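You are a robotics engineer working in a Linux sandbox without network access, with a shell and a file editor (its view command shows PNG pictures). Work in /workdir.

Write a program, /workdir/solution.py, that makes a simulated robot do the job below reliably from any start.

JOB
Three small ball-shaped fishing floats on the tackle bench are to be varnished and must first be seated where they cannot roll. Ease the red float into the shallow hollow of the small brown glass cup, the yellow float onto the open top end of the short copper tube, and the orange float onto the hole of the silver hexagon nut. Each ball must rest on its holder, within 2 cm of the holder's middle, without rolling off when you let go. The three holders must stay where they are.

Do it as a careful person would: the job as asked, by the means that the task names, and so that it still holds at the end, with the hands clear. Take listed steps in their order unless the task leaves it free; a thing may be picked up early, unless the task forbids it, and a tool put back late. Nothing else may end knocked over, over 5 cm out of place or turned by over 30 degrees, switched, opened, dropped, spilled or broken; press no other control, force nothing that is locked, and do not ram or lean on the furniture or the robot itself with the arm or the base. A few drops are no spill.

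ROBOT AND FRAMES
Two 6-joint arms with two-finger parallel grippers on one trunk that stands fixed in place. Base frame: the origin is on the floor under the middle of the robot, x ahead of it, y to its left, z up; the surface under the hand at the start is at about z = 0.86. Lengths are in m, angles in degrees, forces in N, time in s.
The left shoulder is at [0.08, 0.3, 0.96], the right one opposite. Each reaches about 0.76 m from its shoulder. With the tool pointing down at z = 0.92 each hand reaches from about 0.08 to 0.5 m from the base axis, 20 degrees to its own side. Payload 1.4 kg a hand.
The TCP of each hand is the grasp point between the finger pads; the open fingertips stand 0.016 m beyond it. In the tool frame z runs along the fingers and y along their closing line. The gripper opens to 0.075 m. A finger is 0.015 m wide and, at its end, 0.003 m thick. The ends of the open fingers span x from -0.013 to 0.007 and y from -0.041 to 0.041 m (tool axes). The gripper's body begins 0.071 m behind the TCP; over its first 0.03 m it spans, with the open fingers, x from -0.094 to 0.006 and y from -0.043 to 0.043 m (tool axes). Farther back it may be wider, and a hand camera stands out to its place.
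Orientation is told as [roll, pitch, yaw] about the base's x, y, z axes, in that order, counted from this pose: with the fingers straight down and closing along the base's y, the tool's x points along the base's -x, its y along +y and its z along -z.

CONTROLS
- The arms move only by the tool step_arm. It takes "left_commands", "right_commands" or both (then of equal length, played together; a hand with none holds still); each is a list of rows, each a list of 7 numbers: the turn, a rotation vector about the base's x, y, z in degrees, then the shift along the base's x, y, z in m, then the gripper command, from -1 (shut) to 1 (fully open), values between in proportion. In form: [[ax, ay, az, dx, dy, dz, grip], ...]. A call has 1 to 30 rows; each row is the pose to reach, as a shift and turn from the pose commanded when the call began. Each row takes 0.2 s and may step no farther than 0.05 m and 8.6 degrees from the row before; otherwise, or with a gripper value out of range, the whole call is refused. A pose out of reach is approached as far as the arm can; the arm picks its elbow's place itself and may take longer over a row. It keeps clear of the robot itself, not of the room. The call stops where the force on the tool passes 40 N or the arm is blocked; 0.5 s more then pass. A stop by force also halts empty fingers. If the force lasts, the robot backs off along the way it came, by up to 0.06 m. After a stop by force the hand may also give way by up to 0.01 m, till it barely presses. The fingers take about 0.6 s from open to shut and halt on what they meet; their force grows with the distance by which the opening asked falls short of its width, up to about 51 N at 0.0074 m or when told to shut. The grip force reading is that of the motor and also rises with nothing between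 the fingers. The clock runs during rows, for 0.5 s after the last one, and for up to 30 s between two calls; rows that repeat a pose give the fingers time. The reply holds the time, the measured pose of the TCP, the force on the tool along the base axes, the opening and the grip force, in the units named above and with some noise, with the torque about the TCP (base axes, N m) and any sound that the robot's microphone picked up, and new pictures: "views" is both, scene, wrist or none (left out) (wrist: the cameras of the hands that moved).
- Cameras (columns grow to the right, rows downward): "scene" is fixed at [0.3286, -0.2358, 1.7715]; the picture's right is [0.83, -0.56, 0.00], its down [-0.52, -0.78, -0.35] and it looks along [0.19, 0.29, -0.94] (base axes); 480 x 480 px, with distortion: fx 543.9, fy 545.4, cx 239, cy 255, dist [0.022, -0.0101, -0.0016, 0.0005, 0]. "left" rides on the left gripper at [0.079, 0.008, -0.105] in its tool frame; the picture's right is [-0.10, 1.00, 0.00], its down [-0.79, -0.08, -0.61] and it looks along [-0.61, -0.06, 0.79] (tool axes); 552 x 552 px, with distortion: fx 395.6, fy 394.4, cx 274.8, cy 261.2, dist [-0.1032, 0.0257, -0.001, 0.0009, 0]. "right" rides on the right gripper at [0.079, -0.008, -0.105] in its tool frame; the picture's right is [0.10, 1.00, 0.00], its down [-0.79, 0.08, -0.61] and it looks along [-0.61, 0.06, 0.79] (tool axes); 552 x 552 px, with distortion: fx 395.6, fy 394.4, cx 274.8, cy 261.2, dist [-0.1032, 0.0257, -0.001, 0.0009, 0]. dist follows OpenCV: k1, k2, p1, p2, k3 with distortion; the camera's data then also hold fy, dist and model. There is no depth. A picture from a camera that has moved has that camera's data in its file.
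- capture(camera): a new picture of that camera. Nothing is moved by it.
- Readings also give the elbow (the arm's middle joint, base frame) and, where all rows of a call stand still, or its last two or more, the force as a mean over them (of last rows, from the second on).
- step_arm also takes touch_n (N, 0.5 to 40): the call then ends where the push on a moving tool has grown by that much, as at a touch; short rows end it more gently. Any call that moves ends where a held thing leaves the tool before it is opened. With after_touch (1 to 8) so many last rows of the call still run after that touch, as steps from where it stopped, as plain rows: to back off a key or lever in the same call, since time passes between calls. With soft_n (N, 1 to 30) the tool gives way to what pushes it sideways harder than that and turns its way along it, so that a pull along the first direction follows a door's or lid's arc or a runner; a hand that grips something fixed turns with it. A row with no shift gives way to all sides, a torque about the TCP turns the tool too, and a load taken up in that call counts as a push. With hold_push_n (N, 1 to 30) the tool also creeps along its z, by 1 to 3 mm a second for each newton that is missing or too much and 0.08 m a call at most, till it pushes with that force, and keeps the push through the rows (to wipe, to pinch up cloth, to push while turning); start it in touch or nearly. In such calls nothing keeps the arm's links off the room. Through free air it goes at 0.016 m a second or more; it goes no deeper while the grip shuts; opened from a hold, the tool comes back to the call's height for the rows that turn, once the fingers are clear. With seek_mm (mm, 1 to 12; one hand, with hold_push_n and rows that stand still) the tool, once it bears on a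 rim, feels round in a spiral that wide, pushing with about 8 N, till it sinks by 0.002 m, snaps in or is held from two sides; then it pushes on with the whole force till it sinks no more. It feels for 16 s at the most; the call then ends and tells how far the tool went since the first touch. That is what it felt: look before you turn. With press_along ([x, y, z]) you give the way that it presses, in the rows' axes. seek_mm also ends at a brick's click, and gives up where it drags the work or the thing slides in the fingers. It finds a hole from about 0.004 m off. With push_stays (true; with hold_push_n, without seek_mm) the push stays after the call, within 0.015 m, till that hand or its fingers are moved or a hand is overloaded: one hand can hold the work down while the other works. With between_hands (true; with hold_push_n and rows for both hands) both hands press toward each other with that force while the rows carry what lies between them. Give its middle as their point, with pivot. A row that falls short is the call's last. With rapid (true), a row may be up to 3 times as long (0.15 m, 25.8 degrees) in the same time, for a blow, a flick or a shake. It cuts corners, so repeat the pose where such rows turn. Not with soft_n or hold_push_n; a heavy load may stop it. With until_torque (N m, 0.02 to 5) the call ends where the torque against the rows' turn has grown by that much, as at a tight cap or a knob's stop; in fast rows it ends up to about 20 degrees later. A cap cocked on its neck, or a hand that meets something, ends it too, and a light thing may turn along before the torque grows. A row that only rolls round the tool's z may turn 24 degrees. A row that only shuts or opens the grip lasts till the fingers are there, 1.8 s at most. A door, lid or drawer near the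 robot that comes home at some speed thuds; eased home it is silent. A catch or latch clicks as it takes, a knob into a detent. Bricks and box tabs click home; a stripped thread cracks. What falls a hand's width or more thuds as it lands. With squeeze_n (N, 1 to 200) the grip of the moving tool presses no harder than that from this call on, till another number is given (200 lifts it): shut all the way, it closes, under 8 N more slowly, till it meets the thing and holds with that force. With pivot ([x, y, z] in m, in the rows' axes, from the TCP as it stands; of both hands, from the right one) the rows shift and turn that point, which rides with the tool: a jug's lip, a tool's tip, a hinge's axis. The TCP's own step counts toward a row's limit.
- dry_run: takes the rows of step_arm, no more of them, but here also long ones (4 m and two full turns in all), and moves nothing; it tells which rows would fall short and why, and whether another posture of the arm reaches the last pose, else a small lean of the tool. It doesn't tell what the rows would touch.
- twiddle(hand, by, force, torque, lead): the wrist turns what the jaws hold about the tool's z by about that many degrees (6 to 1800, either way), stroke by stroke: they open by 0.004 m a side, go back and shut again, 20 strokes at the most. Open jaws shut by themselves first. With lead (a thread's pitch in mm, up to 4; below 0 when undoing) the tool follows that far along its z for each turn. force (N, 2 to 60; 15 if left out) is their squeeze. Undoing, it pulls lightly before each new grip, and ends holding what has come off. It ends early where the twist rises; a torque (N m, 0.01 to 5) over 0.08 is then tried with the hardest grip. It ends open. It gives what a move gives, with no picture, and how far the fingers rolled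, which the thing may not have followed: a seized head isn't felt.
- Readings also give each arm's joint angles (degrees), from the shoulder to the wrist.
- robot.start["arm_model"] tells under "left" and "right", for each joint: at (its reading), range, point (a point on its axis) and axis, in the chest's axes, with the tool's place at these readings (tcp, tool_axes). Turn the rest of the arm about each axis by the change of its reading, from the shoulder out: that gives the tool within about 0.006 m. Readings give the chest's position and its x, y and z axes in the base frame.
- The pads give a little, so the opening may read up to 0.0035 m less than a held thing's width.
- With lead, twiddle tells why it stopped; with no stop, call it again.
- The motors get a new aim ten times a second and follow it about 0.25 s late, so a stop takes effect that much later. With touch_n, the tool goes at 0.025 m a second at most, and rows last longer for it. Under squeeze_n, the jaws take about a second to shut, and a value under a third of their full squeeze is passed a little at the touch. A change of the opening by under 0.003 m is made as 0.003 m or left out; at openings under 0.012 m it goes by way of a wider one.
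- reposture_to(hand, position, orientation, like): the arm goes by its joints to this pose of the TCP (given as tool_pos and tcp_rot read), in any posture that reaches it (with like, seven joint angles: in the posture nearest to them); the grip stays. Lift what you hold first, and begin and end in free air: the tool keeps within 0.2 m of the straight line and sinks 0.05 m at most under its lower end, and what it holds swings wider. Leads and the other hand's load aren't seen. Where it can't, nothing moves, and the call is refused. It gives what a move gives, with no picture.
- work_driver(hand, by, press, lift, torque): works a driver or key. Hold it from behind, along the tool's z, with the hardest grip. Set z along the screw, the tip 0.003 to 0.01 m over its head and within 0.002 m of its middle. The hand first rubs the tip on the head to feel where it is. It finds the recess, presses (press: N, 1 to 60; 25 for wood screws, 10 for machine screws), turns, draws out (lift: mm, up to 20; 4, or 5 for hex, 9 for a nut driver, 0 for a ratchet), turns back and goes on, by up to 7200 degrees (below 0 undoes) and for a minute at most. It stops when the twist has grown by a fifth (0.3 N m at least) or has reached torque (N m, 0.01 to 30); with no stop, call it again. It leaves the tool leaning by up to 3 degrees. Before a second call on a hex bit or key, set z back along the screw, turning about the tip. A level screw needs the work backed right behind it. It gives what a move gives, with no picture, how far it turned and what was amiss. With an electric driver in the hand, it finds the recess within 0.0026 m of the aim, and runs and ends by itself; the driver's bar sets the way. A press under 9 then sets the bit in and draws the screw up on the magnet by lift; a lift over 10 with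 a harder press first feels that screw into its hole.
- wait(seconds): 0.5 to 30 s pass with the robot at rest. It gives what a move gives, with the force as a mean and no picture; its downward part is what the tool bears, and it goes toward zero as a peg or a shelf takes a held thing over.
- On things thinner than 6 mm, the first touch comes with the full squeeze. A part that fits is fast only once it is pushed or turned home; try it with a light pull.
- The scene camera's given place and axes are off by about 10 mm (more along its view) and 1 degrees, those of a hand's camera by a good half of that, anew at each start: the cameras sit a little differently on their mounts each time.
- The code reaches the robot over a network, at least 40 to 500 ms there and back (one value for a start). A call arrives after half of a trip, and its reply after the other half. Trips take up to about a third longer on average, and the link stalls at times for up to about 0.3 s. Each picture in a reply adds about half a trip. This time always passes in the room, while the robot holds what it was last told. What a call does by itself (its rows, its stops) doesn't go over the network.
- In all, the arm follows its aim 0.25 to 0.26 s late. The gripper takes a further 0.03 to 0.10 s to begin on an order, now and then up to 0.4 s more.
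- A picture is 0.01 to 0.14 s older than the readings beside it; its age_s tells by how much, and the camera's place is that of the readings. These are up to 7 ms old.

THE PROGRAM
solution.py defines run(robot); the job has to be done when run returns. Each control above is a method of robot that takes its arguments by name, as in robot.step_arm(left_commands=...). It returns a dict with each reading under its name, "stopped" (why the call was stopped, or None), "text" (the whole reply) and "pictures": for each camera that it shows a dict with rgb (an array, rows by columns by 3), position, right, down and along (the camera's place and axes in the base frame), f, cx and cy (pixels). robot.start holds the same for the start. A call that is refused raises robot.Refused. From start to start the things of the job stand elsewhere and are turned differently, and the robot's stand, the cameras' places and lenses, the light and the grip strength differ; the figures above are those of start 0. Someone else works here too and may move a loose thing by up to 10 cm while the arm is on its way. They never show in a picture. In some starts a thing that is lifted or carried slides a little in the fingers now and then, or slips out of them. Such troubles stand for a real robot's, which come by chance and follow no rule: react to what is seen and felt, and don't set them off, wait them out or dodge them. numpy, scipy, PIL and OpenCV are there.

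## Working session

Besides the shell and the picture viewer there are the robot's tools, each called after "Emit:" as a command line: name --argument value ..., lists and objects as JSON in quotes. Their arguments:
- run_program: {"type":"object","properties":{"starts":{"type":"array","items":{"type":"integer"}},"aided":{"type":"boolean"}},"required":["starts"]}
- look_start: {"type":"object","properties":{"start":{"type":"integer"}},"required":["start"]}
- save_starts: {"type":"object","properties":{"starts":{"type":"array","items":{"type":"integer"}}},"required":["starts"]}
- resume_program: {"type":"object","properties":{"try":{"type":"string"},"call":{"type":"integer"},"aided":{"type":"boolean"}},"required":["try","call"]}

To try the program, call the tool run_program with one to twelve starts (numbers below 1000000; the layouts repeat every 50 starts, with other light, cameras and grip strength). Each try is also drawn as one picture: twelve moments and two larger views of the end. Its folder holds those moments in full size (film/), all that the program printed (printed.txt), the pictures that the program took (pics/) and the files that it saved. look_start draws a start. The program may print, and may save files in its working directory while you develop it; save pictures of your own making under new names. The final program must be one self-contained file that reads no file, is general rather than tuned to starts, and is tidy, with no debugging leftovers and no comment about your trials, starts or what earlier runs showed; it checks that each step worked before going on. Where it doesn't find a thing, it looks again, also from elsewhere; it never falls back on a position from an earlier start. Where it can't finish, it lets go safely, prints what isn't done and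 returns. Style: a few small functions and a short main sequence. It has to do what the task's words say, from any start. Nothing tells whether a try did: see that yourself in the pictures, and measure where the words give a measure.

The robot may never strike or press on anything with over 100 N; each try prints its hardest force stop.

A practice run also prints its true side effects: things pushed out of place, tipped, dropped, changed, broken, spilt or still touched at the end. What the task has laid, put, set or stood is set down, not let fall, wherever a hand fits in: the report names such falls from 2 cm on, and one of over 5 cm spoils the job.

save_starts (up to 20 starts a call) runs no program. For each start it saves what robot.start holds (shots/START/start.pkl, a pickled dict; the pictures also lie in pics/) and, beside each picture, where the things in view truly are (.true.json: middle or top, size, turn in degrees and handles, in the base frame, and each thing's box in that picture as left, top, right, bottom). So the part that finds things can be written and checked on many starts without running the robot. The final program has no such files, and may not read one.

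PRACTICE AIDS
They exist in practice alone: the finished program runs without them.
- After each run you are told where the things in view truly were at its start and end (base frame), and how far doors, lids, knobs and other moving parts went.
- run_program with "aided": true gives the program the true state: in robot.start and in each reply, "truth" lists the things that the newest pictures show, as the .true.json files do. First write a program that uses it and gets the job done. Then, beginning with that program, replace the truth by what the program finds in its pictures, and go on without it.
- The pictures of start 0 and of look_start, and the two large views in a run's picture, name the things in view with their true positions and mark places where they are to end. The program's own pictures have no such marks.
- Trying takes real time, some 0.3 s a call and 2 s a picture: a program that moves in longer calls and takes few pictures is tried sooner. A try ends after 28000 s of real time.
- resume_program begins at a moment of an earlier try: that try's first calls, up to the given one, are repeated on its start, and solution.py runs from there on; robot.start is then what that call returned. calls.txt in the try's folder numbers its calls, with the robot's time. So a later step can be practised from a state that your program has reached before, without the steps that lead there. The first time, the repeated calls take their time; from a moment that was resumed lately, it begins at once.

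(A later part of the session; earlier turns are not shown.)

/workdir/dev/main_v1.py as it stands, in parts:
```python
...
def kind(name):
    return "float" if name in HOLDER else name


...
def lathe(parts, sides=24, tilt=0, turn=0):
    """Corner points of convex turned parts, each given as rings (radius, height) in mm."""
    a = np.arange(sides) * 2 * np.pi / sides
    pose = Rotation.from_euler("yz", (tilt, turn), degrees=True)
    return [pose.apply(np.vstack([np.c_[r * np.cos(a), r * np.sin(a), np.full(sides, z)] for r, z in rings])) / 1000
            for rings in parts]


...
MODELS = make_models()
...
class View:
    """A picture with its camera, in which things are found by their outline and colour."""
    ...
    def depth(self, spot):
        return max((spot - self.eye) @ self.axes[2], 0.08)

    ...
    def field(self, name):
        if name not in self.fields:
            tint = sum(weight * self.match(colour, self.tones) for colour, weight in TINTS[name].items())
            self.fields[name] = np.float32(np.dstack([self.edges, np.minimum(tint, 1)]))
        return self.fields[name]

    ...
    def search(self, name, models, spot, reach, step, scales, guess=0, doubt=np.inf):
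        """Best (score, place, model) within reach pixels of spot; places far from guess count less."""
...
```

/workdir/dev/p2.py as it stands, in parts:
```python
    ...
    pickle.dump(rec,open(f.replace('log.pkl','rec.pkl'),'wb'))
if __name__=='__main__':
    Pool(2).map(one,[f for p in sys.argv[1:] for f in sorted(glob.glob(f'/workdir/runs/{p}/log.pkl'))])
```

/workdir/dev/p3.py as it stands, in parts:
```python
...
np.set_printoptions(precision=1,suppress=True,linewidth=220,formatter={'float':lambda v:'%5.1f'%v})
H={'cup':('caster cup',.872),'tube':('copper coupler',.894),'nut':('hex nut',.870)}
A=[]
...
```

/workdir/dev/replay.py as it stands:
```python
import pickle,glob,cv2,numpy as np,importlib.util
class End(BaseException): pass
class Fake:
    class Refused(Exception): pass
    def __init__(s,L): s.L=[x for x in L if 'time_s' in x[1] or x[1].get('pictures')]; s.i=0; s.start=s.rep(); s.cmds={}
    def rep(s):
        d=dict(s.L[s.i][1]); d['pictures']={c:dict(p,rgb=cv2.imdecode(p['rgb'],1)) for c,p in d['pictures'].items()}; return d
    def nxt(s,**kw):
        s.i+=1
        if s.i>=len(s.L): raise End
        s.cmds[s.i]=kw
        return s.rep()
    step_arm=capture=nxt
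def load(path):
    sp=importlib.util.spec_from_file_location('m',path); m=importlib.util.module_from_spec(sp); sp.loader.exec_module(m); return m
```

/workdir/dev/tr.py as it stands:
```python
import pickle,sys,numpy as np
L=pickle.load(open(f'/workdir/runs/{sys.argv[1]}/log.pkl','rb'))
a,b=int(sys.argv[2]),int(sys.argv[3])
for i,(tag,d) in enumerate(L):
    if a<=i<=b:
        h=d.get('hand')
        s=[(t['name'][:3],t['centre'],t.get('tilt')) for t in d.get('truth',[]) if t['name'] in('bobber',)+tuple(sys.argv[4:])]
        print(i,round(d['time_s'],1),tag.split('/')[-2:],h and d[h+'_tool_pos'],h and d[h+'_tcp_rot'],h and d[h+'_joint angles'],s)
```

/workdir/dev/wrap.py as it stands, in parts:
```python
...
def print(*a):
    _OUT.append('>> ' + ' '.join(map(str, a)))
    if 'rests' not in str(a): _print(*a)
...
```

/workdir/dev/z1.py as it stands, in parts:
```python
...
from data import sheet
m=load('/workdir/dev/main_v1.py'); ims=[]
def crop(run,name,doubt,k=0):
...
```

View /workdir/dev/a.png

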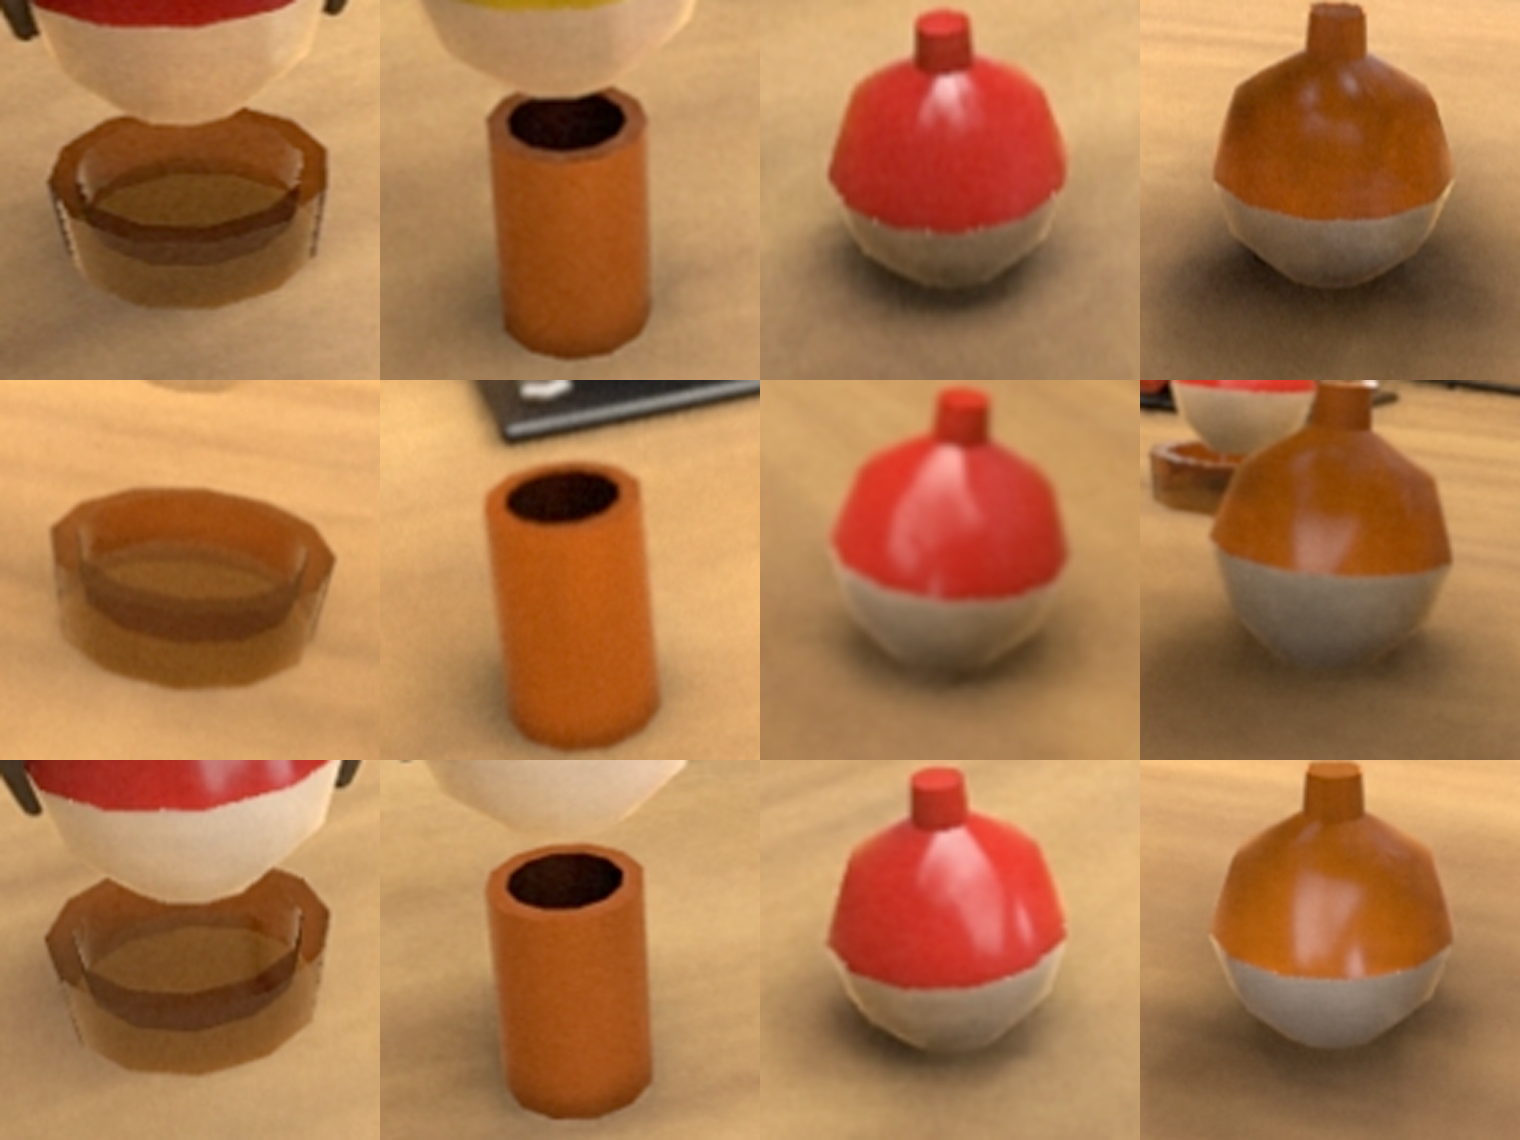

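```bash
cd /workdir && cat > dev/g1.py <<'E'
import sys; sys.path.insert(0,'/workdir/dev')
from replay import *
m=load('/workdir/dev/main_v1.py')
def dataset(kinds,pats=('011_*','012_*'),doubts=(.018,.011)):
    D=[]
    for f in [f for p in pats for f in sorted(glob.glob(f'/workdir/runs/{p}/log.pkl'))]:
        L=pickle.load(open(f,'rb')); rec=pickle.load(open(f.replace('log','rec'),'rb'))
        for x in rec:
            if x[0]=='loc' and m.kind(x[2]) in kinds and x[7] in doubts and x[3]>1.2:
                d=L[x[1]][1]; tn={'cup':'caster cup','tube':'copper coupler','nut':'hex nut'}.get(x[2],'bobber')
                ts=[t for t in d['truth'] if t['name']==tn] or [t for t in L[0][1]['truth'] if t['name']==tn]
                if not ts: continue
                t=min(ts,key=lambda t:np.linalg.norm(np.array(t['centre'])-x[4]))
                if t['tilt']>10: continue
                p=dict(d['pictures'][d['hand']]); p['rgb']=cv2.imdecode(p['rgb'],1)
                v=m.View(p); v.eye=x[5]; v.field(x[2]); v.tones=v.edges=None
                D.append([v,x[2],x[4],t['yaw']])
    return D
SH={'cup':[[(19.1,-11.5),(20.7,0)]],'tube':[[(11.6,-34),(11.6,0)],[(8.6,0)]],
    'float':[[(7.9,-16),(14.6,-9.6),(17.3,0),(14.5,10.2),(4.1,17.3)],[(17.3,0)],[(4.1,17.3),(4.1,23.5)]]}
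if __name__=='__main__':
  for k in SH:
    D=dataset([k])[::2]
    for n in (8,10,12,14,16,36):
        out=[]
        f=1/(1-(np.pi/n)**2/6)
        for ph in np.arange(0,1,1/6)*360/n:
            out.append(np.mean([v.search(name,[m.lathe([[(r*f,z) for r,z in p] for p in SH[k]],sides=n,turn=yaw+ph)],spot,3,.6,np.linspace(.94,1.06,13))[0] for v,name,spot,yaw in D]))
        print(k,len(D),n,np.round(out,3),flush=True)
E
export OMP_NUM_THREADS=1 OPENBLAS_NUM_THREADS=1; time python dev/g1.py
```

```text
cup 9 8 [2.058 2.085 2.124 2.121 2.103 2.069]
cup 9 10 [2.223 2.272 2.288 2.252 2.203 2.181]
cup 9 12 [2.436 2.347 2.226 2.201 2.232 2.378]
cup 9 14 [2.352 2.33  2.317 2.324 2.355 2.368]
cup 9 16 [2.374 2.376 2.359 2.355 2.352 2.374]
cup 9 36 [2.386 2.393 2.404 2.402 2.401 2.387]
tube 9 8 [2.457 2.486 2.463 2.452 2.461 2.452]
tube 9 10 [2.572 2.557 2.562 2.552 2.549 2.559]
tube 9 12 [2.64  2.633 2.594 2.569 2.577 2.624]
tube 9 14 [2.646 2.643 2.637 2.63  2.62  2.623]
tube 9 16 [2.643 2.649 2.651 2.642 2.639 2.641]
tube 9 36 [2.67  2.668 2.668 2.671 2.669 2.668]
float 27 8 [1.655 1.673 1.678 1.665 1.664 1.666]
float 27 10 [1.736 1.748 1.757 1.749 1.743 1.747]
float 27 12 [1.808 1.783 1.774 1.769 1.786 1.807]
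float 27 14 [1.806 1.814 1.818 1.809 1.799 1.798]
float 27 16 [1.817 1.818 1.82  1.817 1.823 1.829]
float 27 36 [1.846 1.84  1.842 1.848 1.849 1.848]
real	0m13.982s
user	0m12.721s
sys	0m1.088s
```

```bash
cd /workdir && cat > dev/g2.py <<'E'
import sys; sys.path.insert(0,'/workdir/dev')
from g1 import *
from scipy.optimize import minimize
k=sys.argv[1]
SHAPES={'cup':(lambda p:[[(p[0],-p[1]),(21,0)],[(21,0)],[(p[2],0)]],[19.3,11.5,17]),
 'tube':(lambda p:[[(p[0],-34),(p[1],0)],[(p[2],0)]],[11.8,11.8,8.8]),
 'float':(lambda p:[[(p[0],-p[1]),(p[2],-p[3]),(17.5,0),(p[4],p[5]),(p[6],p[7])],[(17.5,0)],[(p[6],p[7]),(p[8],p[9])]],[8,16,14.8,9.6,14.7,10.2,4.2,17.3,4.1,23.5])}
f,p=SHAPES[k]; p=np.array(p,float)
D=dataset([k],doubts=(.03,.018,.011) if k!='float' else (.018,.014))
if k=='float': D=D[::3]
def total(p,upd=False):
    s=[]
    for d in D:
        v,name,spot,yaw=d
        mod=m.lathe(f(p),sides=12,turn=yaw)
        if upd: d[2]=spot=v.search(name,[mod],spot,4,.5,np.linspace(.92,1.08,33))[1]
        s.append(v.search(name,[mod],spot,1.2,.4,np.linspace(.984,1.016,5))[0])
    return np.mean(s)
for it in range(4):
    best=total(p,True)
    for i in range(len(p)):
        for st in (.4,-.4,.15,-.15):
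            while True:
                q=p.copy(); q[i]+=st; t=total(q)
                if t>best+1e-4: best,p=t,q
                else: break
    print(k,len(D),round(best,3),p.round(2),flush=True)
E
export OMP_NUM_THREADS=1 OPENBLAS_NUM_THREADS=1; (python dev/g2.py cup; python dev/g2.py tube) & python dev/g2.py float; wait
```

```text
cup 27 2.043 [19.7 11.5 17. ]
cup 27 2.044 [19.7 11.5 17. ]
cup 27 2.044 [19.7 11.5 17. ]
cup 27 2.051 [19.4 11.9 17. ]
tube 27 2.669 [11.8 11.8  8.8]
tube 27 2.669 [11.8  11.95  8.8 ]
tube 27 2.67 [11.8  11.95  8.8 ]
tube 27 2.67 [11.8  11.95  8.8 ]
float 32 1.61 [ 7.35 15.6  14.15  9.3  14.7  10.45  4.2  17.3   4.   23.5 ]
float 32 1.646 [ 6.95 15.6  14.4   9.05 14.55 11.    4.2  17.3   4.   23.5 ]
float 32 1.655 [ 7.1  15.6  14.55  8.9  14.45 11.    4.2  17.3   4.   23.5 ]
float 32 1.654 [ 7.1  15.6  14.55  8.9  14.45 11.    4.2  17.3   4.   23.5 ]
```

```bash
cd /workdir && cat > dev/g3.py <<'E'
import sys; sys.path.insert(0,'/workdir/dev')
from replay import *
from scipy.spatial.transform import Rotation as R
m=load('/workdir/dev/main_v1.py')
np.set_printoptions(precision=1,suppress=True,linewidth=220,formatter={'float':lambda v:'%5.1f'%v})
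H={'cup':('caster cup',.872),'tube':('copper coupler',.894),'nut':('hex nut',.870)}
def pairs(pats=('011_*','012_*')):
    D=[]
    for f in [f for p in pats for f in sorted(glob.glob(f'/workdir/runs/{p}/log.pkl'))]:
        L=pickle.load(open(f,'rb')); rec=pickle.load(open(f.replace('log','rec'),'rb')); T0={}
        for tag,d in L:
            for t in d.get('truth',[]):
                if 'centre' in t: T0.setdefault(t['name'],np.array(t['centre']))
        locs=[x for x in rec if x[0]=='loc']
        for a,b in zip(locs,locs[1:]):
            if a[1]==b[1] and a[2] in H:
                d=L[a[1]][1]; c=T0[H[a[2]][0]].copy(); c[2]=H[a[2]][1]
                t=min((t for t in d['truth'] if t['name']=='bobber'),key=lambda t:np.linalg.norm(np.array(t['centre'])-b[4]))
                if t['tilt']>10: continue
                p=dict(d['pictures'][d['hand']]); p['rgb']=cv2.imdecode(p['rgb'],1)
                v=m.View(p); v.eye=a[5]; v.field(a[2]); v.field(b[2]); v.tones=v.edges=None
                D.append((f.split('/')[-2][4:]+':%d'%a[1],v,a,b,np.array(t['centre'])-c))
    return D
def locate(v,name,guess,doubt,rough,exact):
    angle=doubt/v.depth(guess); span=min(angle,.28)
    scales=np.exp(np.linspace(-span,span,2*int(span/.025)+3))
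    _,spot,_=v.search(name,rough,guess,v.lens[0,0]*angle,1.5,scales,guess,doubt)
    _,spot,model=v.search(name,exact,spot,5,1,np.linspace(.92,1.08,9),guess,doubt)
    return v.search(name,[model],spot,1.5,.3,np.linspace(.976,1.024,13),guess,doubt)[:2]
def poly(parts): return [m.lathe(parts,sides=12,turn=t) for t in range(0,30,5)]
F12=[[(7.1,-15.6),(14.55,-8.9),(17.5,0),(14.45,11),(4.2,17.3)],[(17.5,0)],[(4.2,17.3),(4,23.5)]]
up=m.MODELS['float'][1][0]
VF={'old':m.MODELS['float'],'up':([up],[up]),'p12':([up],poly(F12)),'round2':([up],[m.lathe([[(r*.989,z) for r,z in p] for p in F12])])}
c1=[[(19.4,-11.8),(21,0)]]; c3=c1+[[(21,0)],[(17,0)]]; c2=c1+[[(21,0)]]
VH={'cup':{'old':m.MODELS['cup'],'p12':(m.MODELS['cup'][0],poly(c1)),'p12b':(poly(c2)[::3],poly(c2)),'p12c':(poly(c3)[::3],poly(c3))},
 'tube':{'old':m.MODELS['tube'],'p12':(m.MODELS['tube'][0],poly([[(11.8,-34),(11.9,0)],[(8.8,0)]]))},'nut':{'old':m.MODELS['nut']}}
if __name__=='__main__':
    D=pairs(); res={}
    for key,v,a,b,rel in D:
        fs={n:locate(v,b[2],b[6],b[7],*M)[1] for n,M in VF.items()}
        hs={n:locate(v,a[2],a[6],a[7],*M)[1] for n,M in VH[a[2]].items()}
        o=v.axes[2]*[1,1,0]; o/=np.linalg.norm(o); B=np.array([o,np.cross([0,0,1],o),[0,0,1]])*1000
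        for fn,fp in fs.items():
            for hn,hp in hs.items(): res.setdefault((a[2],hn,fn),[]).append(np.r_[B@(fp-hp-rel),a[7]])
    for k,r in sorted(res.items()):
        r=np.array(r); q=r[r[:,3]<.02,:3]; print(str(k).ljust(28),len(q),'mean',q.mean(0),'sd',q.std(0),'max',abs(q-q.mean(0)).max(0),'| far sd',r[r[:,3]>.02,:3].std(0))
E
export OMP_NUM_THREADS=1 OPENBLAS_NUM_THREADS=1; time python dev/g3.py
```

```text
('cup', 'old', 'old')        18 mean [ -1.3  -0.3  -0.3] sd [  2.9   1.1   3.0] max [  5.8   2.2   6.4] | far sd [  2.4   1.7   3.6]
('cup', 'old', 'p12')        18 mean [ -1.4  -0.4  -0.4] sd [  2.7   1.1   2.8] max [  6.0   2.0   6.0] | far sd [  2.4   1.6   3.5]
('cup', 'old', 'round2')     18 mean [ -1.3  -0.3  -0.4] sd [  2.4   1.1   2.8] max [  5.5   2.1   6.1] | far sd [  2.5   1.6   3.5]
('cup', 'old', 'up')         18 mean [ -0.6  -0.3  -0.5] sd [  2.4   1.0   3.0] max [  6.4   2.1   6.7] | far sd [  1.8   1.7   3.6]
('cup', 'p12', 'old')        18 mean [ -1.7  -0.2  -0.3] sd [  2.7   1.0   2.7] max [  6.7   2.1   6.3] | far sd [  2.2   1.7   3.5]
('cup', 'p12', 'p12')        18 mean [ -1.7  -0.3  -0.4] sd [  2.9   1.0   2.6] max [  4.8   1.9   6.1] | far sd [  2.4   1.6   3.4]
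('cup', 'p12', 'round2')     18 mean [ -1.7  -0.2  -0.3] sd [  2.6   1.0   2.6] max [  4.6   2.0   6.2] | far sd [  2.5   1.6   3.3]
('cup', 'p12', 'up')         18 mean [ -1.0  -0.2  -0.5] sd [  2.2   0.9   2.7] max [  7.4   1.9   6.3] | far sd [  1.7   1.7   3.5]
('cup', 'p12b', 'old')       18 mean [ -1.7  -0.1  -0.3] sd [  2.5   1.1   2.3] max [  4.3   2.2   4.7] | far sd [  2.3   1.7   3.4]
('cup', 'p12b', 'p12')       18 mean [ -1.8  -0.1  -0.5] sd [  2.6   1.1   2.2] max [  5.4   1.9   4.4] | far sd [  2.5   1.6   3.3]
('cup', 'p12b', 'round2')    18 mean [ -1.7  -0.1  -0.4] sd [  2.3   1.1   2.2] max [  4.8   2.0   4.5] | far sd [  2.7   1.6   3.3]
('cup', 'p12b', 'up')        18 mean [ -1.0  -0.0  -0.6] sd [  2.1   1.1   2.3] max [  5.0   2.1   4.5] | far sd [  1.8   1.7   3.4]
('cup', 'p12c', 'old')       18 mean [ -1.7   0.1  -0.3] sd [  2.8   1.0   2.6] max [  5.8   2.1   5.8] | far sd [  2.2   1.7   3.4]
('cup', 'p12c', 'p12')       18 mean [ -1.8   0.0  -0.5] sd [  2.6   0.9   2.4] max [  6.0   1.9   5.5] | far sd [  2.6   1.6   3.3]
('cup', 'p12c', 'round2')    18 mean [ -1.7   0.0  -0.4] sd [  2.3   1.0   2.4] max [  6.0   2.0   5.6] | far sd [  2.7   1.6   3.2]
('cup', 'p12c', 'up')        18 mean [ -1.1   0.1  -0.6] sd [  2.5   1.0   2.6] max [  5.6   2.1   5.4] | far sd [  1.8   1.7   3.4]
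('nut', 'old', 'old')        16 mean [ -1.2  -0.4  -0.9] sd [  2.2   1.2   1.6] max [  4.4   2.5   3.9] | far sd [  2.0   2.0   2.5]
('nut', 'old', 'p12')        16 mean [ -3.2  -0.3  -0.4] sd [  1.6   1.2   1.0] max [  4.3   2.5   2.2] | far sd [  2.1   2.0   2.3]
('nut', 'old', 'round2')     16 mean [ -3.2  -0.3  -0.3] sd [  1.5   1.2   1.0] max [  3.9   2.6   1.9] | far sd [  2.4   2.0   2.2]
('nut', 'old', 'up')         16 mean [ -1.0  -0.4  -0.9] sd [  1.9   1.2   1.6] max [  3.9   2.5   4.0] | far sd [  2.0   2.0   2.4]
('tube', 'old', 'old')       16 mean [ -0.1  -0.6  -0.0] sd [  3.4   0.9   1.3] max [  6.8   1.9   3.2] | far sd [  5.8   1.9   2.8]
('tube', 'old', 'p12')       16 mean [ -0.3  -0.5   0.0] sd [  5.1   0.9   1.2] max [  9.6   2.1   2.8] | far sd [  8.6   1.9   2.4]
('tube', 'old', 'round2')    16 mean [  0.8  -0.4  -0.2] sd [  5.9   1.1   1.1] max [ 12.6   2.2   3.0] | far sd [  8.9   1.9   2.3]
('tube', 'old', 'up')        16 mean [  0.9  -0.5  -0.1] sd [  3.7   0.9   1.4] max [  8.4   2.0   3.3] | far sd [  5.4   1.9   2.9]
('tube', 'p12', 'old')       16 mean [ -0.7  -0.6   0.4] sd [  3.4   0.9   1.3] max [  7.4   1.8   3.1] | far sd [  5.5   2.0   3.1]
('tube', 'p12', 'p12')       16 mean [ -0.9  -0.5   0.4] sd [  5.1   0.9   1.3] max [  9.4   1.9   2.7] | far sd [  8.4   2.0   2.7]
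('tube', 'p12', 'round2')    16 mean [  0.2  -0.4   0.2] sd [  5.9   1.1   1.1] max [ 12.0   2.1   2.9] | far sd [  8.6   1.9   2.6]
('tube', 'p12', 'up')        16 mean [  0.4  -0.5   0.3] sd [  3.7   0.9   1.5] max [  8.7   1.9   3.2] | far sd [  5.1   2.0   3.1]
real	0m55.153s
user	0m56.936s
sys	0m4.019s
```

```bash
cd /workdir && cat > dev/g4.py <<'E'
import sys; sys.path.insert(0,'/workdir/dev')
from g3 import *
def pitched(v,name,spot,models):
    o=v.axes[2]*[1,1,0]; o/=np.linalg.norm(o); ax=np.cross([0,0,1],o); out=[]
    for a in range(-10,11,2):
        Rm=R.from_rotvec(ax*np.radians(a)).as_matrix()
        s,p,mod=v.search(name,[[q@Rm for q in mod] for mod in models],spot,4,.8,np.linspace(.92,1.08,11))
        s,p,_=v.search(name,[mod],p,1,.25,np.linspace(.988,1.012,7)); out.append((s,a,p,Rm))
    return out
D=pairs()
MH={'cup':poly(c2)[::2],'tube':VH['tube']['old'][1],'nut':m.MODELS['nut'][1][::2]}
res=[]
for key,v,a,b,rel in D:
    h=pitched(v,a[2],a[4],MH[a[2]]); f=pitched(v,b[2],b[4],[up])
    hb=max(h,key=lambda x:x[0]); fb=max(f,key=lambda x:x[0]); k=h.index(hb) if 0 else [x[1] for x in h].index(hb[1])
    o=v.axes[2]*[1,1,0]; o/=np.linalg.norm(o); B=np.array([o,np.cross([0,0,1],o),[0,0,1]])*1000
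    e0=B@(f[5][2]-h[5][2]-rel); e1=B@(hb[3]@(f[k][2]-hb[2])-rel); e2=B@(hb[3]@(f[5][2]-hb[2])-rel)
    print(key.ljust(11),a[2].ljust(4),a[7],'pitch h %3d f %3d gain %.2f'%(hb[1],fb[1],hb[0]-h[5][0]),e0,e1,e2)
    res.append((a[2],a[7],e0,e1,e2))
for n in H:
  for dd in (.03,.018,.011):
    r=np.array([np.r_[x[2:]] for x in res if x[0]==n and x[1]==dd]); print(n,dd,r.mean(0),r.std(0))
E
export OMP_NUM_THREADS=1 OPENBLAS_NUM_THREADS=1; time python dev/g4.py
```

```text
start0:14   cup  0.03 pitch h   0 f   4 gain 0.00 [ -1.5  -2.1  -1.5] [ -1.5  -2.1  -1.5] [ -1.5  -2.1  -1.5]
start0:15   cup  0.018 pitch h   0 f   2 gain 0.00 [  2.7  -1.8  -2.7] [  2.7  -1.8  -2.7] [  2.7  -1.8  -2.7]
start0:16   cup  0.011 pitch h   0 f   4 gain 0.00 [  2.7  -0.9  -1.9] [  2.7  -0.9  -1.9] [  2.7  -0.9  -1.9]
start0:30   tube 0.03 pitch h   0 f   6 gain 0.00 [  5.3  -3.1  -4.7] [  5.3  -3.1  -4.7] [  5.3  -3.1  -4.7]
start0:31   tube 0.018 pitch h   0 f   4 gain 0.00 [ -0.2  -1.9  -0.1] [ -0.2  -1.9  -0.1] [ -0.2  -1.9  -0.1]
start0:32   tube 0.011 pitch h   0 f   6 gain 0.00 [ -0.2  -0.6  -0.9] [ -0.2  -0.6  -0.9] [ -0.2  -0.6  -0.9]
start0:47   nut  0.03 pitch h   2 f   2 gain 0.05 [  0.3   1.1  -5.4] [ -2.4   1.3   0.2] [  1.0   1.2  -1.9]
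start0:48   nut  0.018 pitch h   4 f   2 gain 0.06 [  2.1   0.3  -3.7] [  0.1   0.5   2.0] [  3.8   0.4  -0.8]
start0:49   nut  0.011 pitch h   2 f   2 gain 0.08 [ -0.4   0.9  -2.5] [ -1.3   0.8  -0.3] [ -2.3   1.0  -0.2]
start1:14   cup  0.03 pitch h  -2 f   0 gain 0.02 [ -3.3  -1.6   3.3] [ -3.7  -1.5  -0.6] [ -3.7  -1.5  -0.4]
start1:15   cup  0.018 pitch h   0 f   2 gain 0.00 [ -2.9  -0.9   2.6] [ -2.9  -0.9   2.6] [ -2.9  -0.9   2.6]
start1:16   cup  0.011 pitch h   0 f   2 gain 0.00 [ -2.4  -0.4   1.3] [ -2.4  -0.4   1.3] [ -2.4  -0.4   1.3]
start1:30   tube 0.03 pitch h  -2 f  -2 gain 0.06 [  1.5  -1.9   1.8] [ -3.7  -2.0   0.2] [ -3.0  -2.0   0.3]
start1:31   tube 0.018 pitch h  -2 f  -2 gain 0.07 [ -0.2  -0.8   1.1] [ -2.4  -0.9  -0.1] [ -2.4  -0.8  -0.0]
start1:32   tube 0.011 pitch h  -2 f  -2 gain 0.06 [  1.2  -0.1  -0.0] [ -1.8  -0.2  -0.2] [ -1.2  -0.1  -0.1]
start1:46   nut  0.03 pitch h   2 f   2 gain 0.06 [ -4.1  -1.0  -3.7] [ -1.7  -0.9  -0.6] [ -2.7  -0.9  -0.4]
start1:47   nut  0.018 pitch h   2 f   4 gain 0.08 [ 11.5  -1.2  -9.3] [  0.4  -0.1  -1.4] [ 12.5  -1.1  -8.4]
start1:48   nut  0.011 pitch h   2 f   2 gain 0.03 [ -3.1  -0.0  -0.6] [ -2.0   0.0   0.6] [ -3.1   0.0   0.7]
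start12:14  cup  0.03 pitch h   2 f   4 gain 0.12 [ -4.3  -0.0  -3.0] [ -1.0   0.0   0.7] [ -3.7   0.0   1.0]
start12:15  cup  0.018 pitch h   2 f   2 gain 0.24 [ -1.0   0.2  -2.6] [ -0.1   0.4  -0.3] [ -1.2   0.2  -0.3]
start12:16  cup  0.011 pitch h   2 f   2 gain 0.11 [ -2.9  -0.1  -1.1] [  0.4  -0.0  -0.0] [ -3.5  -0.1   0.5]
start12:30  tube 0.03 pitch h   2 f   6 gain 0.07 [ -4.2   0.1  -1.5] [ -0.3   0.1  -0.1] [  0.2   0.1  -0.2]
start12:31  tube 0.018 pitch h   2 f   4 gain 0.16 [ -2.7   0.5  -1.3] [  0.8   0.6  -1.0] [ -0.3   0.5  -0.5]
start12:32  tube 0.011 pitch h   2 f   4 gain 0.21 [  9.0   0.1  -3.7] [  1.8   0.1  -0.8] [ 11.2   0.1  -4.1]
start12:47  nut  0.03 pitch h   4 f  10 gain 0.16 [ -5.7  -2.5  -3.0] [ -3.7  -2.5   2.6] [ -3.7  -2.5   2.6]
start12:48  nut  0.018 pitch h   4 f  10 gain 0.22 [ -3.3  -1.4  -1.4] [ -3.1  -1.3   1.3] [ -3.1  -1.3   1.3]
start12:49  nut  0.011 pitch h   6 f  10 gain 0.29 [ -3.9  -1.4  -1.0] [ -3.5  -0.6   1.4] [ -4.7  -0.6   1.3]
start2:15   cup  0.03 pitch h   0 f   0 gain 0.00 [  0.4   3.2   1.0] [  0.4   3.2   1.0] [  0.4   3.2   1.0]
start2:16   cup  0.018 pitch h   0 f   0 gain 0.00 [ -0.6   1.9  -0.5] [ -0.6   1.9  -0.5] [ -0.6   1.9  -0.5]
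start2:17   cup  0.011 pitch h   0 f   0 gain 0.00 [  0.3   0.1  -1.4] [  0.3   0.1  -1.4] [  0.3   0.1  -1.4]
start2:32   tube 0.03 pitch h  -6 f  -6 gain 0.21 [  8.9   0.5   4.9] [ -3.4   0.5  -1.1] [ -3.9   0.5  -0.8]
start2:33   tube 0.018 pitch h  -6 f  -8 gain 0.23 [  7.6  -0.1   1.3] [  0.1   0.3  -1.6] [ -0.1  -0.1  -1.8]
start2:34   tube 0.011 pitch h  -6 f  -6 gain 0.24 [ 17.1  -1.4  -2.7] [  1.4   0.5  -1.6] [ 11.0  -1.3  -2.5]
start2:49   nut  0.03 pitch h   0 f   2 gain 0.00 [ -1.7   2.5   1.3] [ -1.7   2.5   1.3] [ -1.7   2.5   1.3]
start2:50   nut  0.018 pitch h   0 f   2 gain 0.00 [  0.6   1.4  -0.7] [  0.6   1.4  -0.7] [  0.6   1.4  -0.7]
start2:51   nut  0.011 pitch h   0 f   2 gain 0.00 [  4.4  -1.3  -2.8] [  4.4  -1.3  -2.8] [  4.4  -1.3  -2.8]
start3:15   cup  0.03 pitch h   0 f   4 gain 0.00 [ -1.1  -0.1   2.7] [ -1.1  -0.1   2.7] [ -1.1  -0.1   2.7]
start3:16   cup  0.018 pitch h  -2 f   4 gain 0.01 [ -5.0  -0.0   1.2] [ -0.9   0.2  -1.2] [ -4.2  -0.1  -1.1]
start3:17   cup  0.011 pitch h   0 f   4 gain 0.00 [  1.5   0.1  -0.3] [  1.5   0.1  -0.3] [  1.5   0.1  -0.3]
start3:52   nut  0.03 pitch h   0 f   2 gain 0.00 [ -2.9  -1.2   1.7] [ -2.9  -1.2   1.7] [ -2.9  -1.2   1.7]
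start3:53   nut  0.018 pitch h   0 f   4 gain 0.00 [ -1.7  -0.4   0.4] [ -1.7  -0.4   0.4] [ -1.7  -0.4   0.4]
start3:54   nut  0.011 pitch h   0 f   2 gain 0.00 [ -1.5  -0.5   0.5] [ -1.5  -0.5   0.5] [ -1.5  -0.5   0.5]
start4:15   cup  0.03 pitch h   0 f   4 gain 0.00 [  0.4  -0.3  -3.1] [  0.4  -0.3  -3.1] [  0.4  -0.3  -3.1]
start4:16   cup  0.018 pitch h   0 f   6 gain 0.00 [  0.1  -0.1  -1.7] [  0.1  -0.1  -1.7] [  0.1  -0.1  -1.7]
start4:17   cup  0.011 pitch h   0 f   6 gain 0.00 [  2.0  -0.0  -1.9] [  2.0  -0.0  -1.9] [  2.0  -0.0  -1.9]
start4:31   tube 0.03 pitch h   2 f   4 gain 0.01 [ -1.6  -0.0  -1.5] [  1.9  -0.6   0.4] [  3.7   0.1  -1.2]
start4:32   tube 0.018 pitch h   2 f   4 gain 0.01 [ -3.7   0.6   0.4] [  1.5   0.3  -0.1] [ -0.0   0.6   0.2]
start4:33   tube 0.011 pitch h   2 f   2 gain 0.03 [ -0.5   0.0  -1.2] [ -1.6   0.2   0.7] [  1.7   0.1  -1.5]
start4:47   nut  0.03 pitch h   2 f   4 gain 0.03 [ -1.4   0.9  -2.7] [ -0.3   0.7   1.2] [  0.1   0.9   0.5]
start4:48   nut  0.018 pitch h  -2 f   2 gain 0.01 [ -3.4   0.6  -0.4] [ -4.8   0.5  -2.0] [ -4.3   0.6  -2.0]
start4:49   nut  0.011 pitch h   2 f   2 gain 0.01 [ -2.7   0.9  -0.6] [ -1.9   0.8   0.9] [ -3.1   0.9   0.9]
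start5:20   cup  0.03 pitch h   4 f   6 gain 0.34 [ -9.2  -1.2  -7.2] [ -2.2  -0.9   0.6] [ -6.6  -1.1   0.8]
start5:21   cup  0.018 pitch h   4 f   4 gain 0.30 [ -6.5  -1.1  -3.7] [  0.5  -1.2  -0.2] [ -2.6  -0.7  -0.2]
start5:22   cup  0.011 pitch h   4 f   4 gain 0.31 [ -4.4  -1.6  -2.7] [  0.4  -1.5   0.2] [ -2.2  -1.3  -0.0]
start5:36   tube 0.03 pitch h   4 f   6 gain 0.16 [ -6.7  -0.4  -3.0] [  1.3  -0.3  -0.8] [  3.6  -0.2  -2.0]
start5:37   tube 0.018 pitch h   4 f   6 gain 0.24 [ -4.2  -1.2  -1.6] [  0.9  -1.0  -0.9] [  1.9  -1.0  -1.3]
start5:38   tube 0.011 pitch h   4 f   6 gain 0.21 [ -3.1  -1.5  -0.3] [  0.1  -1.5  -0.0] [  1.6  -1.3  -0.6]
start5:52   nut  0.03 pitch h   0 f   2 gain 0.00 [ -0.2  -4.1   1.7] [ -0.2  -4.1   1.7] [ -0.2  -4.1   1.7]
start5:53   nut  0.018 pitch h   2 f  -2 gain 0.01 [ -0.5  -3.0   0.8] [  1.6  -2.3   2.5] [  0.4  -3.0   2.4]
start5:54   nut  0.011 pitch h   0 f   0 gain 0.00 [  1.2  -2.6  -0.2] [  1.2  -2.6  -0.2] [  1.2  -2.6  -0.2]
start6:15   cup  0.03 pitch h  -2 f  -2 gain 0.13 [ -0.3  -0.1   4.8] [ -2.9  -0.2   1.2] [ -1.8  -0.1   1.1]
start6:16   cup  0.018 pitch h  -2 f  -2 gain 0.23 [ -1.8  -0.1   3.9] [ -0.7  -0.2   0.7] [ -0.6  -0.3   1.1]
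start6:17   cup  0.011 pitch h  -4 f   0 gain 0.16 [ -5.4   1.8   3.5] [ -1.2   0.6  -0.7] [ -2.2   1.0   0.4]
start6:32   tube 0.03 pitch h  -6 f  -2 gain 0.26 [  9.6  -4.7   4.7] [ -2.9  -4.9  -1.3] [ -2.8  -4.9  -1.0]
start6:33   tube 0.018 pitch h  -6 f  -2 gain 0.22 [  4.5  -2.6   3.1] [ -2.3  -2.5  -1.3] [ -1.8  -2.5  -1.2]
start6:34   tube 0.011 pitch h  -4 f  -2 gain 0.25 [  3.1  -1.2   1.2] [ -0.0  -1.2   0.1] [  0.5  -1.2   0.3]
start7:18   cup  0.03 pitch h   0 f   4 gain 0.00 [ -1.5   2.9  -0.1] [ -1.5   2.9  -0.1] [ -1.5   2.9  -0.1]
start7:19   cup  0.018 pitch h   0 f   4 gain 0.00 [ -1.6   1.3   0.3] [ -1.6   1.3   0.3] [ -1.6   1.3   0.3]
start7:20   cup  0.011 pitch h   0 f   4 gain 0.00 [ -1.9   0.8  -0.3] [ -1.9   0.8  -0.3] [ -1.9   0.8  -0.3]
start7:34   tube 0.03 pitch h   0 f   4 gain 0.00 [ -1.0   2.1  -1.2] [ -1.0   2.1  -1.2] [ -1.0   2.1  -1.2]
start7:35   tube 0.018 pitch h   0 f   2 gain 0.00 [ -0.4   0.7  -0.2] [ -0.4   0.7  -0.2] [ -0.4   0.7  -0.2]
start7:36   tube 0.011 pitch h   0 f   4 gain 0.00 [ -0.8  -0.0  -0.9] [ -0.8  -0.0  -0.9] [ -0.8  -0.0  -0.9]
start7:50   nut  0.03 pitch h   2 f   4 gain 0.02 [ -2.2   0.5  -0.6] [  0.7   0.6   1.9] [  0.2   0.5   1.9]
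start7:51   nut  0.018 pitch h -10 f   0 gain 0.00 [ -3.0  -0.4   0.8] [ -5.5  -0.6  -7.2] [ -6.0  -0.8  -7.1]
start7:52   nut  0.011 pitch h   2 f   4 gain 0.01 [ -0.5   0.7  -0.5] [  0.2   0.6   0.5] [  0.1   0.6   0.2]
cup 0.03 [ -2.3   0.1  -0.3  -1.5   0.1   0.1  -2.1   0.1   0.1] [  2.9   1.7   3.6   1.3   1.7   1.6   2.1   1.7   1.6]
cup 0.018 [ -1.8  -0.1  -0.4  -0.4  -0.0  -0.3  -1.2  -0.1  -0.3] [  2.6   1.1   2.4   1.4   1.1   1.4   1.9   1.0   1.5]
cup 0.011 [ -1.2  -0.0  -0.5   0.2  -0.1  -0.6  -0.6  -0.1  -0.4] [  2.7   0.9   1.8   1.6   0.7   1.0   2.1   0.7   1.1]
tube 0.03 [  1.5  -0.9  -0.1  -0.3  -1.0  -1.1   0.3  -0.9  -1.3] [  5.6   2.0   3.3   2.9   2.1   1.5   3.3   2.1   1.4]
tube 0.018 [  0.1  -0.6   0.3  -0.2  -0.5  -0.7  -0.4  -0.6  -0.6] [  3.8   1.1   1.4   1.3   1.1   0.5   1.2   1.1   0.7]
tube 0.011 [  3.2  -0.6  -1.1  -0.1  -0.3  -0.4   3.0  -0.5  -1.3] [  6.2   0.6   1.5   1.2   0.6   0.7   4.8   0.6   1.3]
nut 0.03 [ -2.2  -0.5  -1.3  -1.5  -0.4   1.3  -1.2  -0.4   0.9] [  1.9   2.0   2.6   1.4   2.0   0.9   1.6   2.0   1.4]
nut 0.018 [  0.3  -0.5  -1.7  -1.6  -0.3  -0.6   0.3  -0.5  -1.9] [  4.6   1.3   3.2   2.5   1.1   2.9   5.5   1.3   3.7]
nut 0.011 [ -0.8  -0.4  -1.0  -0.5  -0.3   0.1  -1.1  -0.3   0.1] [  2.5   1.2   1.0   2.3   1.1   1.2   2.7   1.1   1.2]
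real	0m22.378s
user	0m20.507s
sys	0m1.624s
```

```bash
cd /workdir && grep -v -e mount -e hold runs/012_start6/out.txt | sed -n '/plan orange/,$p' | cut -c1-150 | sed 's/transfer\///' | head -64; python dev/tr.py 012_start6 38 70 2>/dev/null | tail -0; python - <<'E'
import pickle,numpy as np
for run,a,b in (('012_start6',39,72),('012_start5',5,12),('012_start7',5,10)):
    L=pickle.load(open(f'/workdir/runs/{run}/log.pkl','rb')); last=None
    for i,(tag,d) in enumerate(L):
        if a<=i<=b:
            s=[(t['centre'],t['tilt']) for t in d.get('truth',[]) if t['name']=='bobber'][-1 if '6' in run else 1:][:1]
            if s!=last: print(run,i,s)
            last=s
E
```

```text
    plan orange cost 0.1 right (h19 l36) (h10 l36)
40 stand_off/move right [0.4579, -0.1614, 0.984] w0.074 F[-3.7, -1.8, -0.5] 
    locate orange 2.03 moved [-9.6 -6.6 -7.6]
41 pick_up/close_in/move right [0.4698, -0.1579, 0.9457] w0.059 F[0.8, -0.1, 1.0] 
    locate orange 1.92 moved [ 1.6 -0.5 -0.1]
42 pick_up/close_in/move right [0.4915, -0.1515, 0.9019] w0.059 F[-2.9, 0.0, 1.1] 
    locate orange 1.65 moved [ 2.9 -0.3  0.7]
43 pick_up/close_in/move right [0.5102, -0.146, 0.888] w0.059 F[-2.9, 0.3, -0.1] 
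    locate orange 1.65 moved [ 1.5 -1.   0.8]
44 pick_up/close_in/move right [0.5249, -0.1433, 0.8765] w0.059 F[-4.0, -0.7, -0.5] 
    locate orange 1.57 moved [ 0.4 -0.2  0.4]
45 pick_up/set_fingers/move right [0.5274, -0.1425, 0.8779] w0.031 F[-1.4, -1.3, 1.5] 
46 pick_up/rise/move right [0.5342, -0.1405, 0.9726] w0.018 F[-0.2, 0.3, -1.7] stopped in row 7 (right hand): the held thing left the tool; t
>> Trying again: the orange float slipped out of the fingers
47 withdraw/let_go/set_fingers/move right [0.5341, -0.1402, 0.9722] w0.052 F[-1.1, 0.0, -1.4] 
48 withdraw/rise/move right [0.5336, -0.1403, 0.9736] w0.052 F[0.9, 1.1, -1.7] 
49 withdraw/park/move right [0.2916, -0.4286, 0.9982] w0.075 F[-1.5, 0.6, -1.2] 
    survey {'cup': [0.613, -0.067, 0.872], 'tube': [0.642, 0.198, 0.894], 'nut': [0.629, -0.184, 0.87], 'red': [0.623, -0.065, 0.876], 'yellow': [0.65
    plan orange cost 0.5 right (h43 l36) (h9 l36)
51 stand_off/move right [0.4929, -0.1484, 0.9835] w0.075 F[-5.1, -0.8, -1.5] 
    locate orange 1.84 moved [-8.7  0.2 -5.2]
52 pick_up/close_in/move right [0.504, -0.1312, 0.9474] w0.060 F[0.1, -0.7, 2.1] 
    locate orange 1.81 moved [ 2.6  0.4 -0.9]
53 pick_up/close_in/move right [0.5188, -0.1153, 0.9014] w0.060 F[-3.1, -2.1, -0.1] 
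    locate orange 1.61 moved [ 1.3 -0.4  0.8]
54 pick_up/close_in/move right [0.5374, -0.1023, 0.8933] w0.060 F[-4.8, -2.3, 0.0] 
    locate orange 1.61 moved [ 0.9 -1.2  0.4]
55 pick_up/close_in/move right [0.5452, -0.0972, 0.8769] w0.060 F[-4.4, -2.6, -0.9] 
    locate orange 1.60 moved [ 1.8  1.6 -0.6]
56 pick_up/set_fingers/move right [0.5491, -0.0955, 0.8785] w0.041 F[-3.1, -1.3, -0.5] 
57 pick_up/rise/move right [0.5541, -0.0943, 0.9673] w0.041 F[-2.2, -0.8, -3.2] 
58 seat_float/stand_off/move right [0.5626, -0.2035, 0.9945] w0.015 F[-3.6, -1.0, -2.0] stopped in row 6 (right hand): the held thing left th
>> Trying again: the orange float slipped out of the fingers
59 withdraw/let_go/set_fingers/move right [0.5625, -0.203, 0.9945] w0.052 F[0.0, 0.1, 0.1] 
60 withdraw/park/move right [0.2926, -0.4321, 0.9889] w0.075 F[-0.5, 0.4, -0.7] 
    survey {'cup': [0.613, -0.067, 0.872], 'tube': [0.642, 0.198, 0.894], 'nut': [0.629, -0.184, 0.87], 'red': [0.623, -0.065, 0.876], 'yellow': [0.65
    plan orange cost 0.0 right (h1 l36) (h9 l36)
62 stand_off/move right [0.5037, -0.2915, 0.983] w0.075 F[-6.4, 0.1, -2.7] 
    locate orange 1.80 moved [-7.4  5.  -7.8]
63 pick_up/close_in/move right [0.5224, -0.2884, 0.9442] w0.057 F[-5.0, -0.1, 1.1] 
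    locate orange 1.83 moved [ 0.2 -0.7  0.5]
64 pick_up/close_in/move right [0.5436, -0.2876, 0.9003] w0.057 F[-5.3, 0.5, -0.7] 
    locate orange 1.64 moved [ 6.9 -1.  -1.5]
65 pick_up/close_in/move right [0.5719, -0.2876, 0.8906] w0.057 F[-4.9, 0.3, -0.3] 
    locate orange 1.47 moved [ 0.6 -2.2  1.3]
66 pick_up/close_in/move right [0.5805, -0.289, 0.8734] w0.057 F[-8.0, -0.1, 0.1] 
    locate orange 1.62 moved [ 1.8 -0.6  1.3]
67 pick_up/set_fingers/move right [0.5848, -0.2887, 0.8761] w0.030 F[0.0, 0.0, 0.5] stopped in row 4 (right hand): the held thing left the to
>> Trying again: the right arm was stopped: stopped in row 4 (right hand): the held thing left the tool; the commanded pose is now the measured one
68 withdraw/let_go/set_fingers/move right [0.5848, -0.2883, 0.8761] w0.052 F[-0.8, 0.1, 1.3] 
69 withdraw/rise/move right [0.5898, -0.2878, 0.9715] w0.052 F[0.0, 0.5, -2.5] 
70 withdraw/park/move right [0.2937, -0.4321, 0.9995] w0.075 F[1.6, 0.5, 0.5] 
    survey {'cup': [0.613, -0.067, 0.872], 'tube': [0.642, 0.198, 0.894], 'nut': [0.629, -0.184, 0.87], 'red': [0.623, -0.065, 0.876], 'yellow': [0.65
    plan orange cost 0.5 right (h-19 l36) (h9 l36)
72 stand_off/move right [0.5031, -0.263, 0.9839] w0.075 F[-1.2, 0.3, -0.5] 
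    locate orange 1.84 moved [-9.1  3.8 -8. ]
73 pick_up/close_in/move right [0.5158, -0.2648, 0.9433] w0.060 F[-0.3, 0.4, 2.4] 
    locate orange 1.75 moved [ 5.4 -3.4 -1.9]
74 pick_up/close_in/move right [0.5409, -0.2797, 0.8989] w0.057 F[-4.9, 0.4, 0.0] 
    locate orange 1.60 moved [-0.1 -0.   1.5]
75 pick_up/close_in/move right [0.56, -0.283, 0.8884] w0.057 F[-3.1, 0.2, -1.0] 
    locate orange 1.46 moved [-0.6 -0.4  1.6]
76 pick_up/close_in/move right [0.5713, -0.2876, 0.8757] w0.057 F[-5.6, -0.5, -0.5] 
    locate orange 1.54 moved [-0.2  0.4  0.8]
012_start6 39 [([0.527, -0.139, 0.876], 0)]
012_start6 45 [([0.527, -0.138, 0.876], 0)]
012_start6 46 [([0.551, -0.091, 0.875], 90)]
012_start6 56 [([0.552, -0.09, 0.876], 90)]
012_start6 57 [([0.557, -0.088, 0.966], 83)]
012_start6 58 [([0.585, -0.289, 0.875], 90)]
012_start6 67 [([0.576, -0.287, 0.875], 90)]
012_start5 5 [([0.397, -0.119, 0.876], 0)]
012_start5 8 [([0.448, -0.186, 0.876], 0)]
012_start7 5 [([0.53, -0.092, 0.876], 0)]
012_start7 7 [([0.479, -0.091, 0.876], 0)]
```

```bash
cd /workdir && for s in 5 7; do grep -v -e mount -e hold runs/012_start$s/out.txt | sed -n '5,18p' | cut -c1-130 | sed 's/transfer\///'; done
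```

```text
    survey {'red': [0.392, -0.128, 0.876], 'cup': [0.567, 0.141, 0.872], 'yellow': [0.424, 0.04, 0.876], 'tube': [0.445, 0.288, 0.
    plan red cost 0.0 left (h-52 l34) (h-17 l34)
6 stand_off/move left [0.3485, -0.0633, 0.9651] w0.075 F[-3.4, 3.8, -1.2] 
    locate red 1.90 moved [  0.3 -11.   17.1]
7 pick_up/close_in/move left [0.3542, -0.0933, 0.9661] w0.058 F[-3.1, 4.8, -1.6] 
    locate red 1.95 moved [ 1.6  1.2 -0.4]
8 pick_up/close_in/move left [0.3699, -0.1108, 0.9296] w0.058 F[-3.5, 4.9, -0.7] 
    locate red 0.12 moved [-0.4 -0.2 -2.2]
>> Trying again: the red float went out of sight
9 withdraw/rise/move left [0.3712, -0.1123, 0.9346] w0.058 F[1.6, -2.8, -1.6] 
10 withdraw/park/move left [0.2912, 0.4257, 1.0006] w0.075 F[-2.0, -1.2, -2.6] 
    survey {'cup': [0.567, 0.141, 0.872], 'tube': [0.446, 0.288, 0.894], 'nut': [0.619, -0.153, 0.87], 'red': [0.442, -0.195, 0.87
    plan red cost 1.0 left (h-53 l44) (h-19 l44)
12 stand_off/move left [0.39, -0.1283, 0.9667] w0.075 F[-0.7, 2.3, -0.6] 
    survey {'red': [0.542, -0.101, 0.876], 'cup': [0.587, 0.082, 0.872], 'yellow': [0.484, 0.049, 0.876], 'tube': [0.645, 0.158, 0
    plan red cost 0.6 left (h-40 l42) (h-22 l40)
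6 stand_off/move left [0.4739, -0.0396, 0.9676] w0.075 F[-4.1, 4.9, -2.2] 
    locate red 2.13 moved [-12.3   6.1   0.8]
7 pick_up/close_in/move left [0.4808, -0.0557, 0.9445] w0.058 F[-3.0, 3.0, 0.4] 
    locate red 0.70 moved [-25.  -18.5 -13.5]
>> Trying again: the red float went out of sight
8 withdraw/park/move left [0.2916, 0.4255, 0.9888] w0.075 F[-3.4, -1.2, -1.4] 
    survey {'cup': [0.587, 0.082, 0.872], 'tube': [0.645, 0.158, 0.894], 'nut': [0.592, -0.259, 0.87], 'red': [0.49, -0.099, 0.876
    plan red cost 0.0 left (h-43 l32) (h-22 l32)
10 stand_off/move left [0.4282, -0.0422, 0.9662] w0.075 F[-3.9, 4.8, -2.3] 
    locate red 2.22 moved [ 0.5 -1.8 -0.2]
11 pick_up/close_in/move left [0.4315, -0.0509, 0.9456] w0.058 F[-3.4, 3.3, -0.8] 
    locate red 2.15 moved [0.1 0.  0.1]
```

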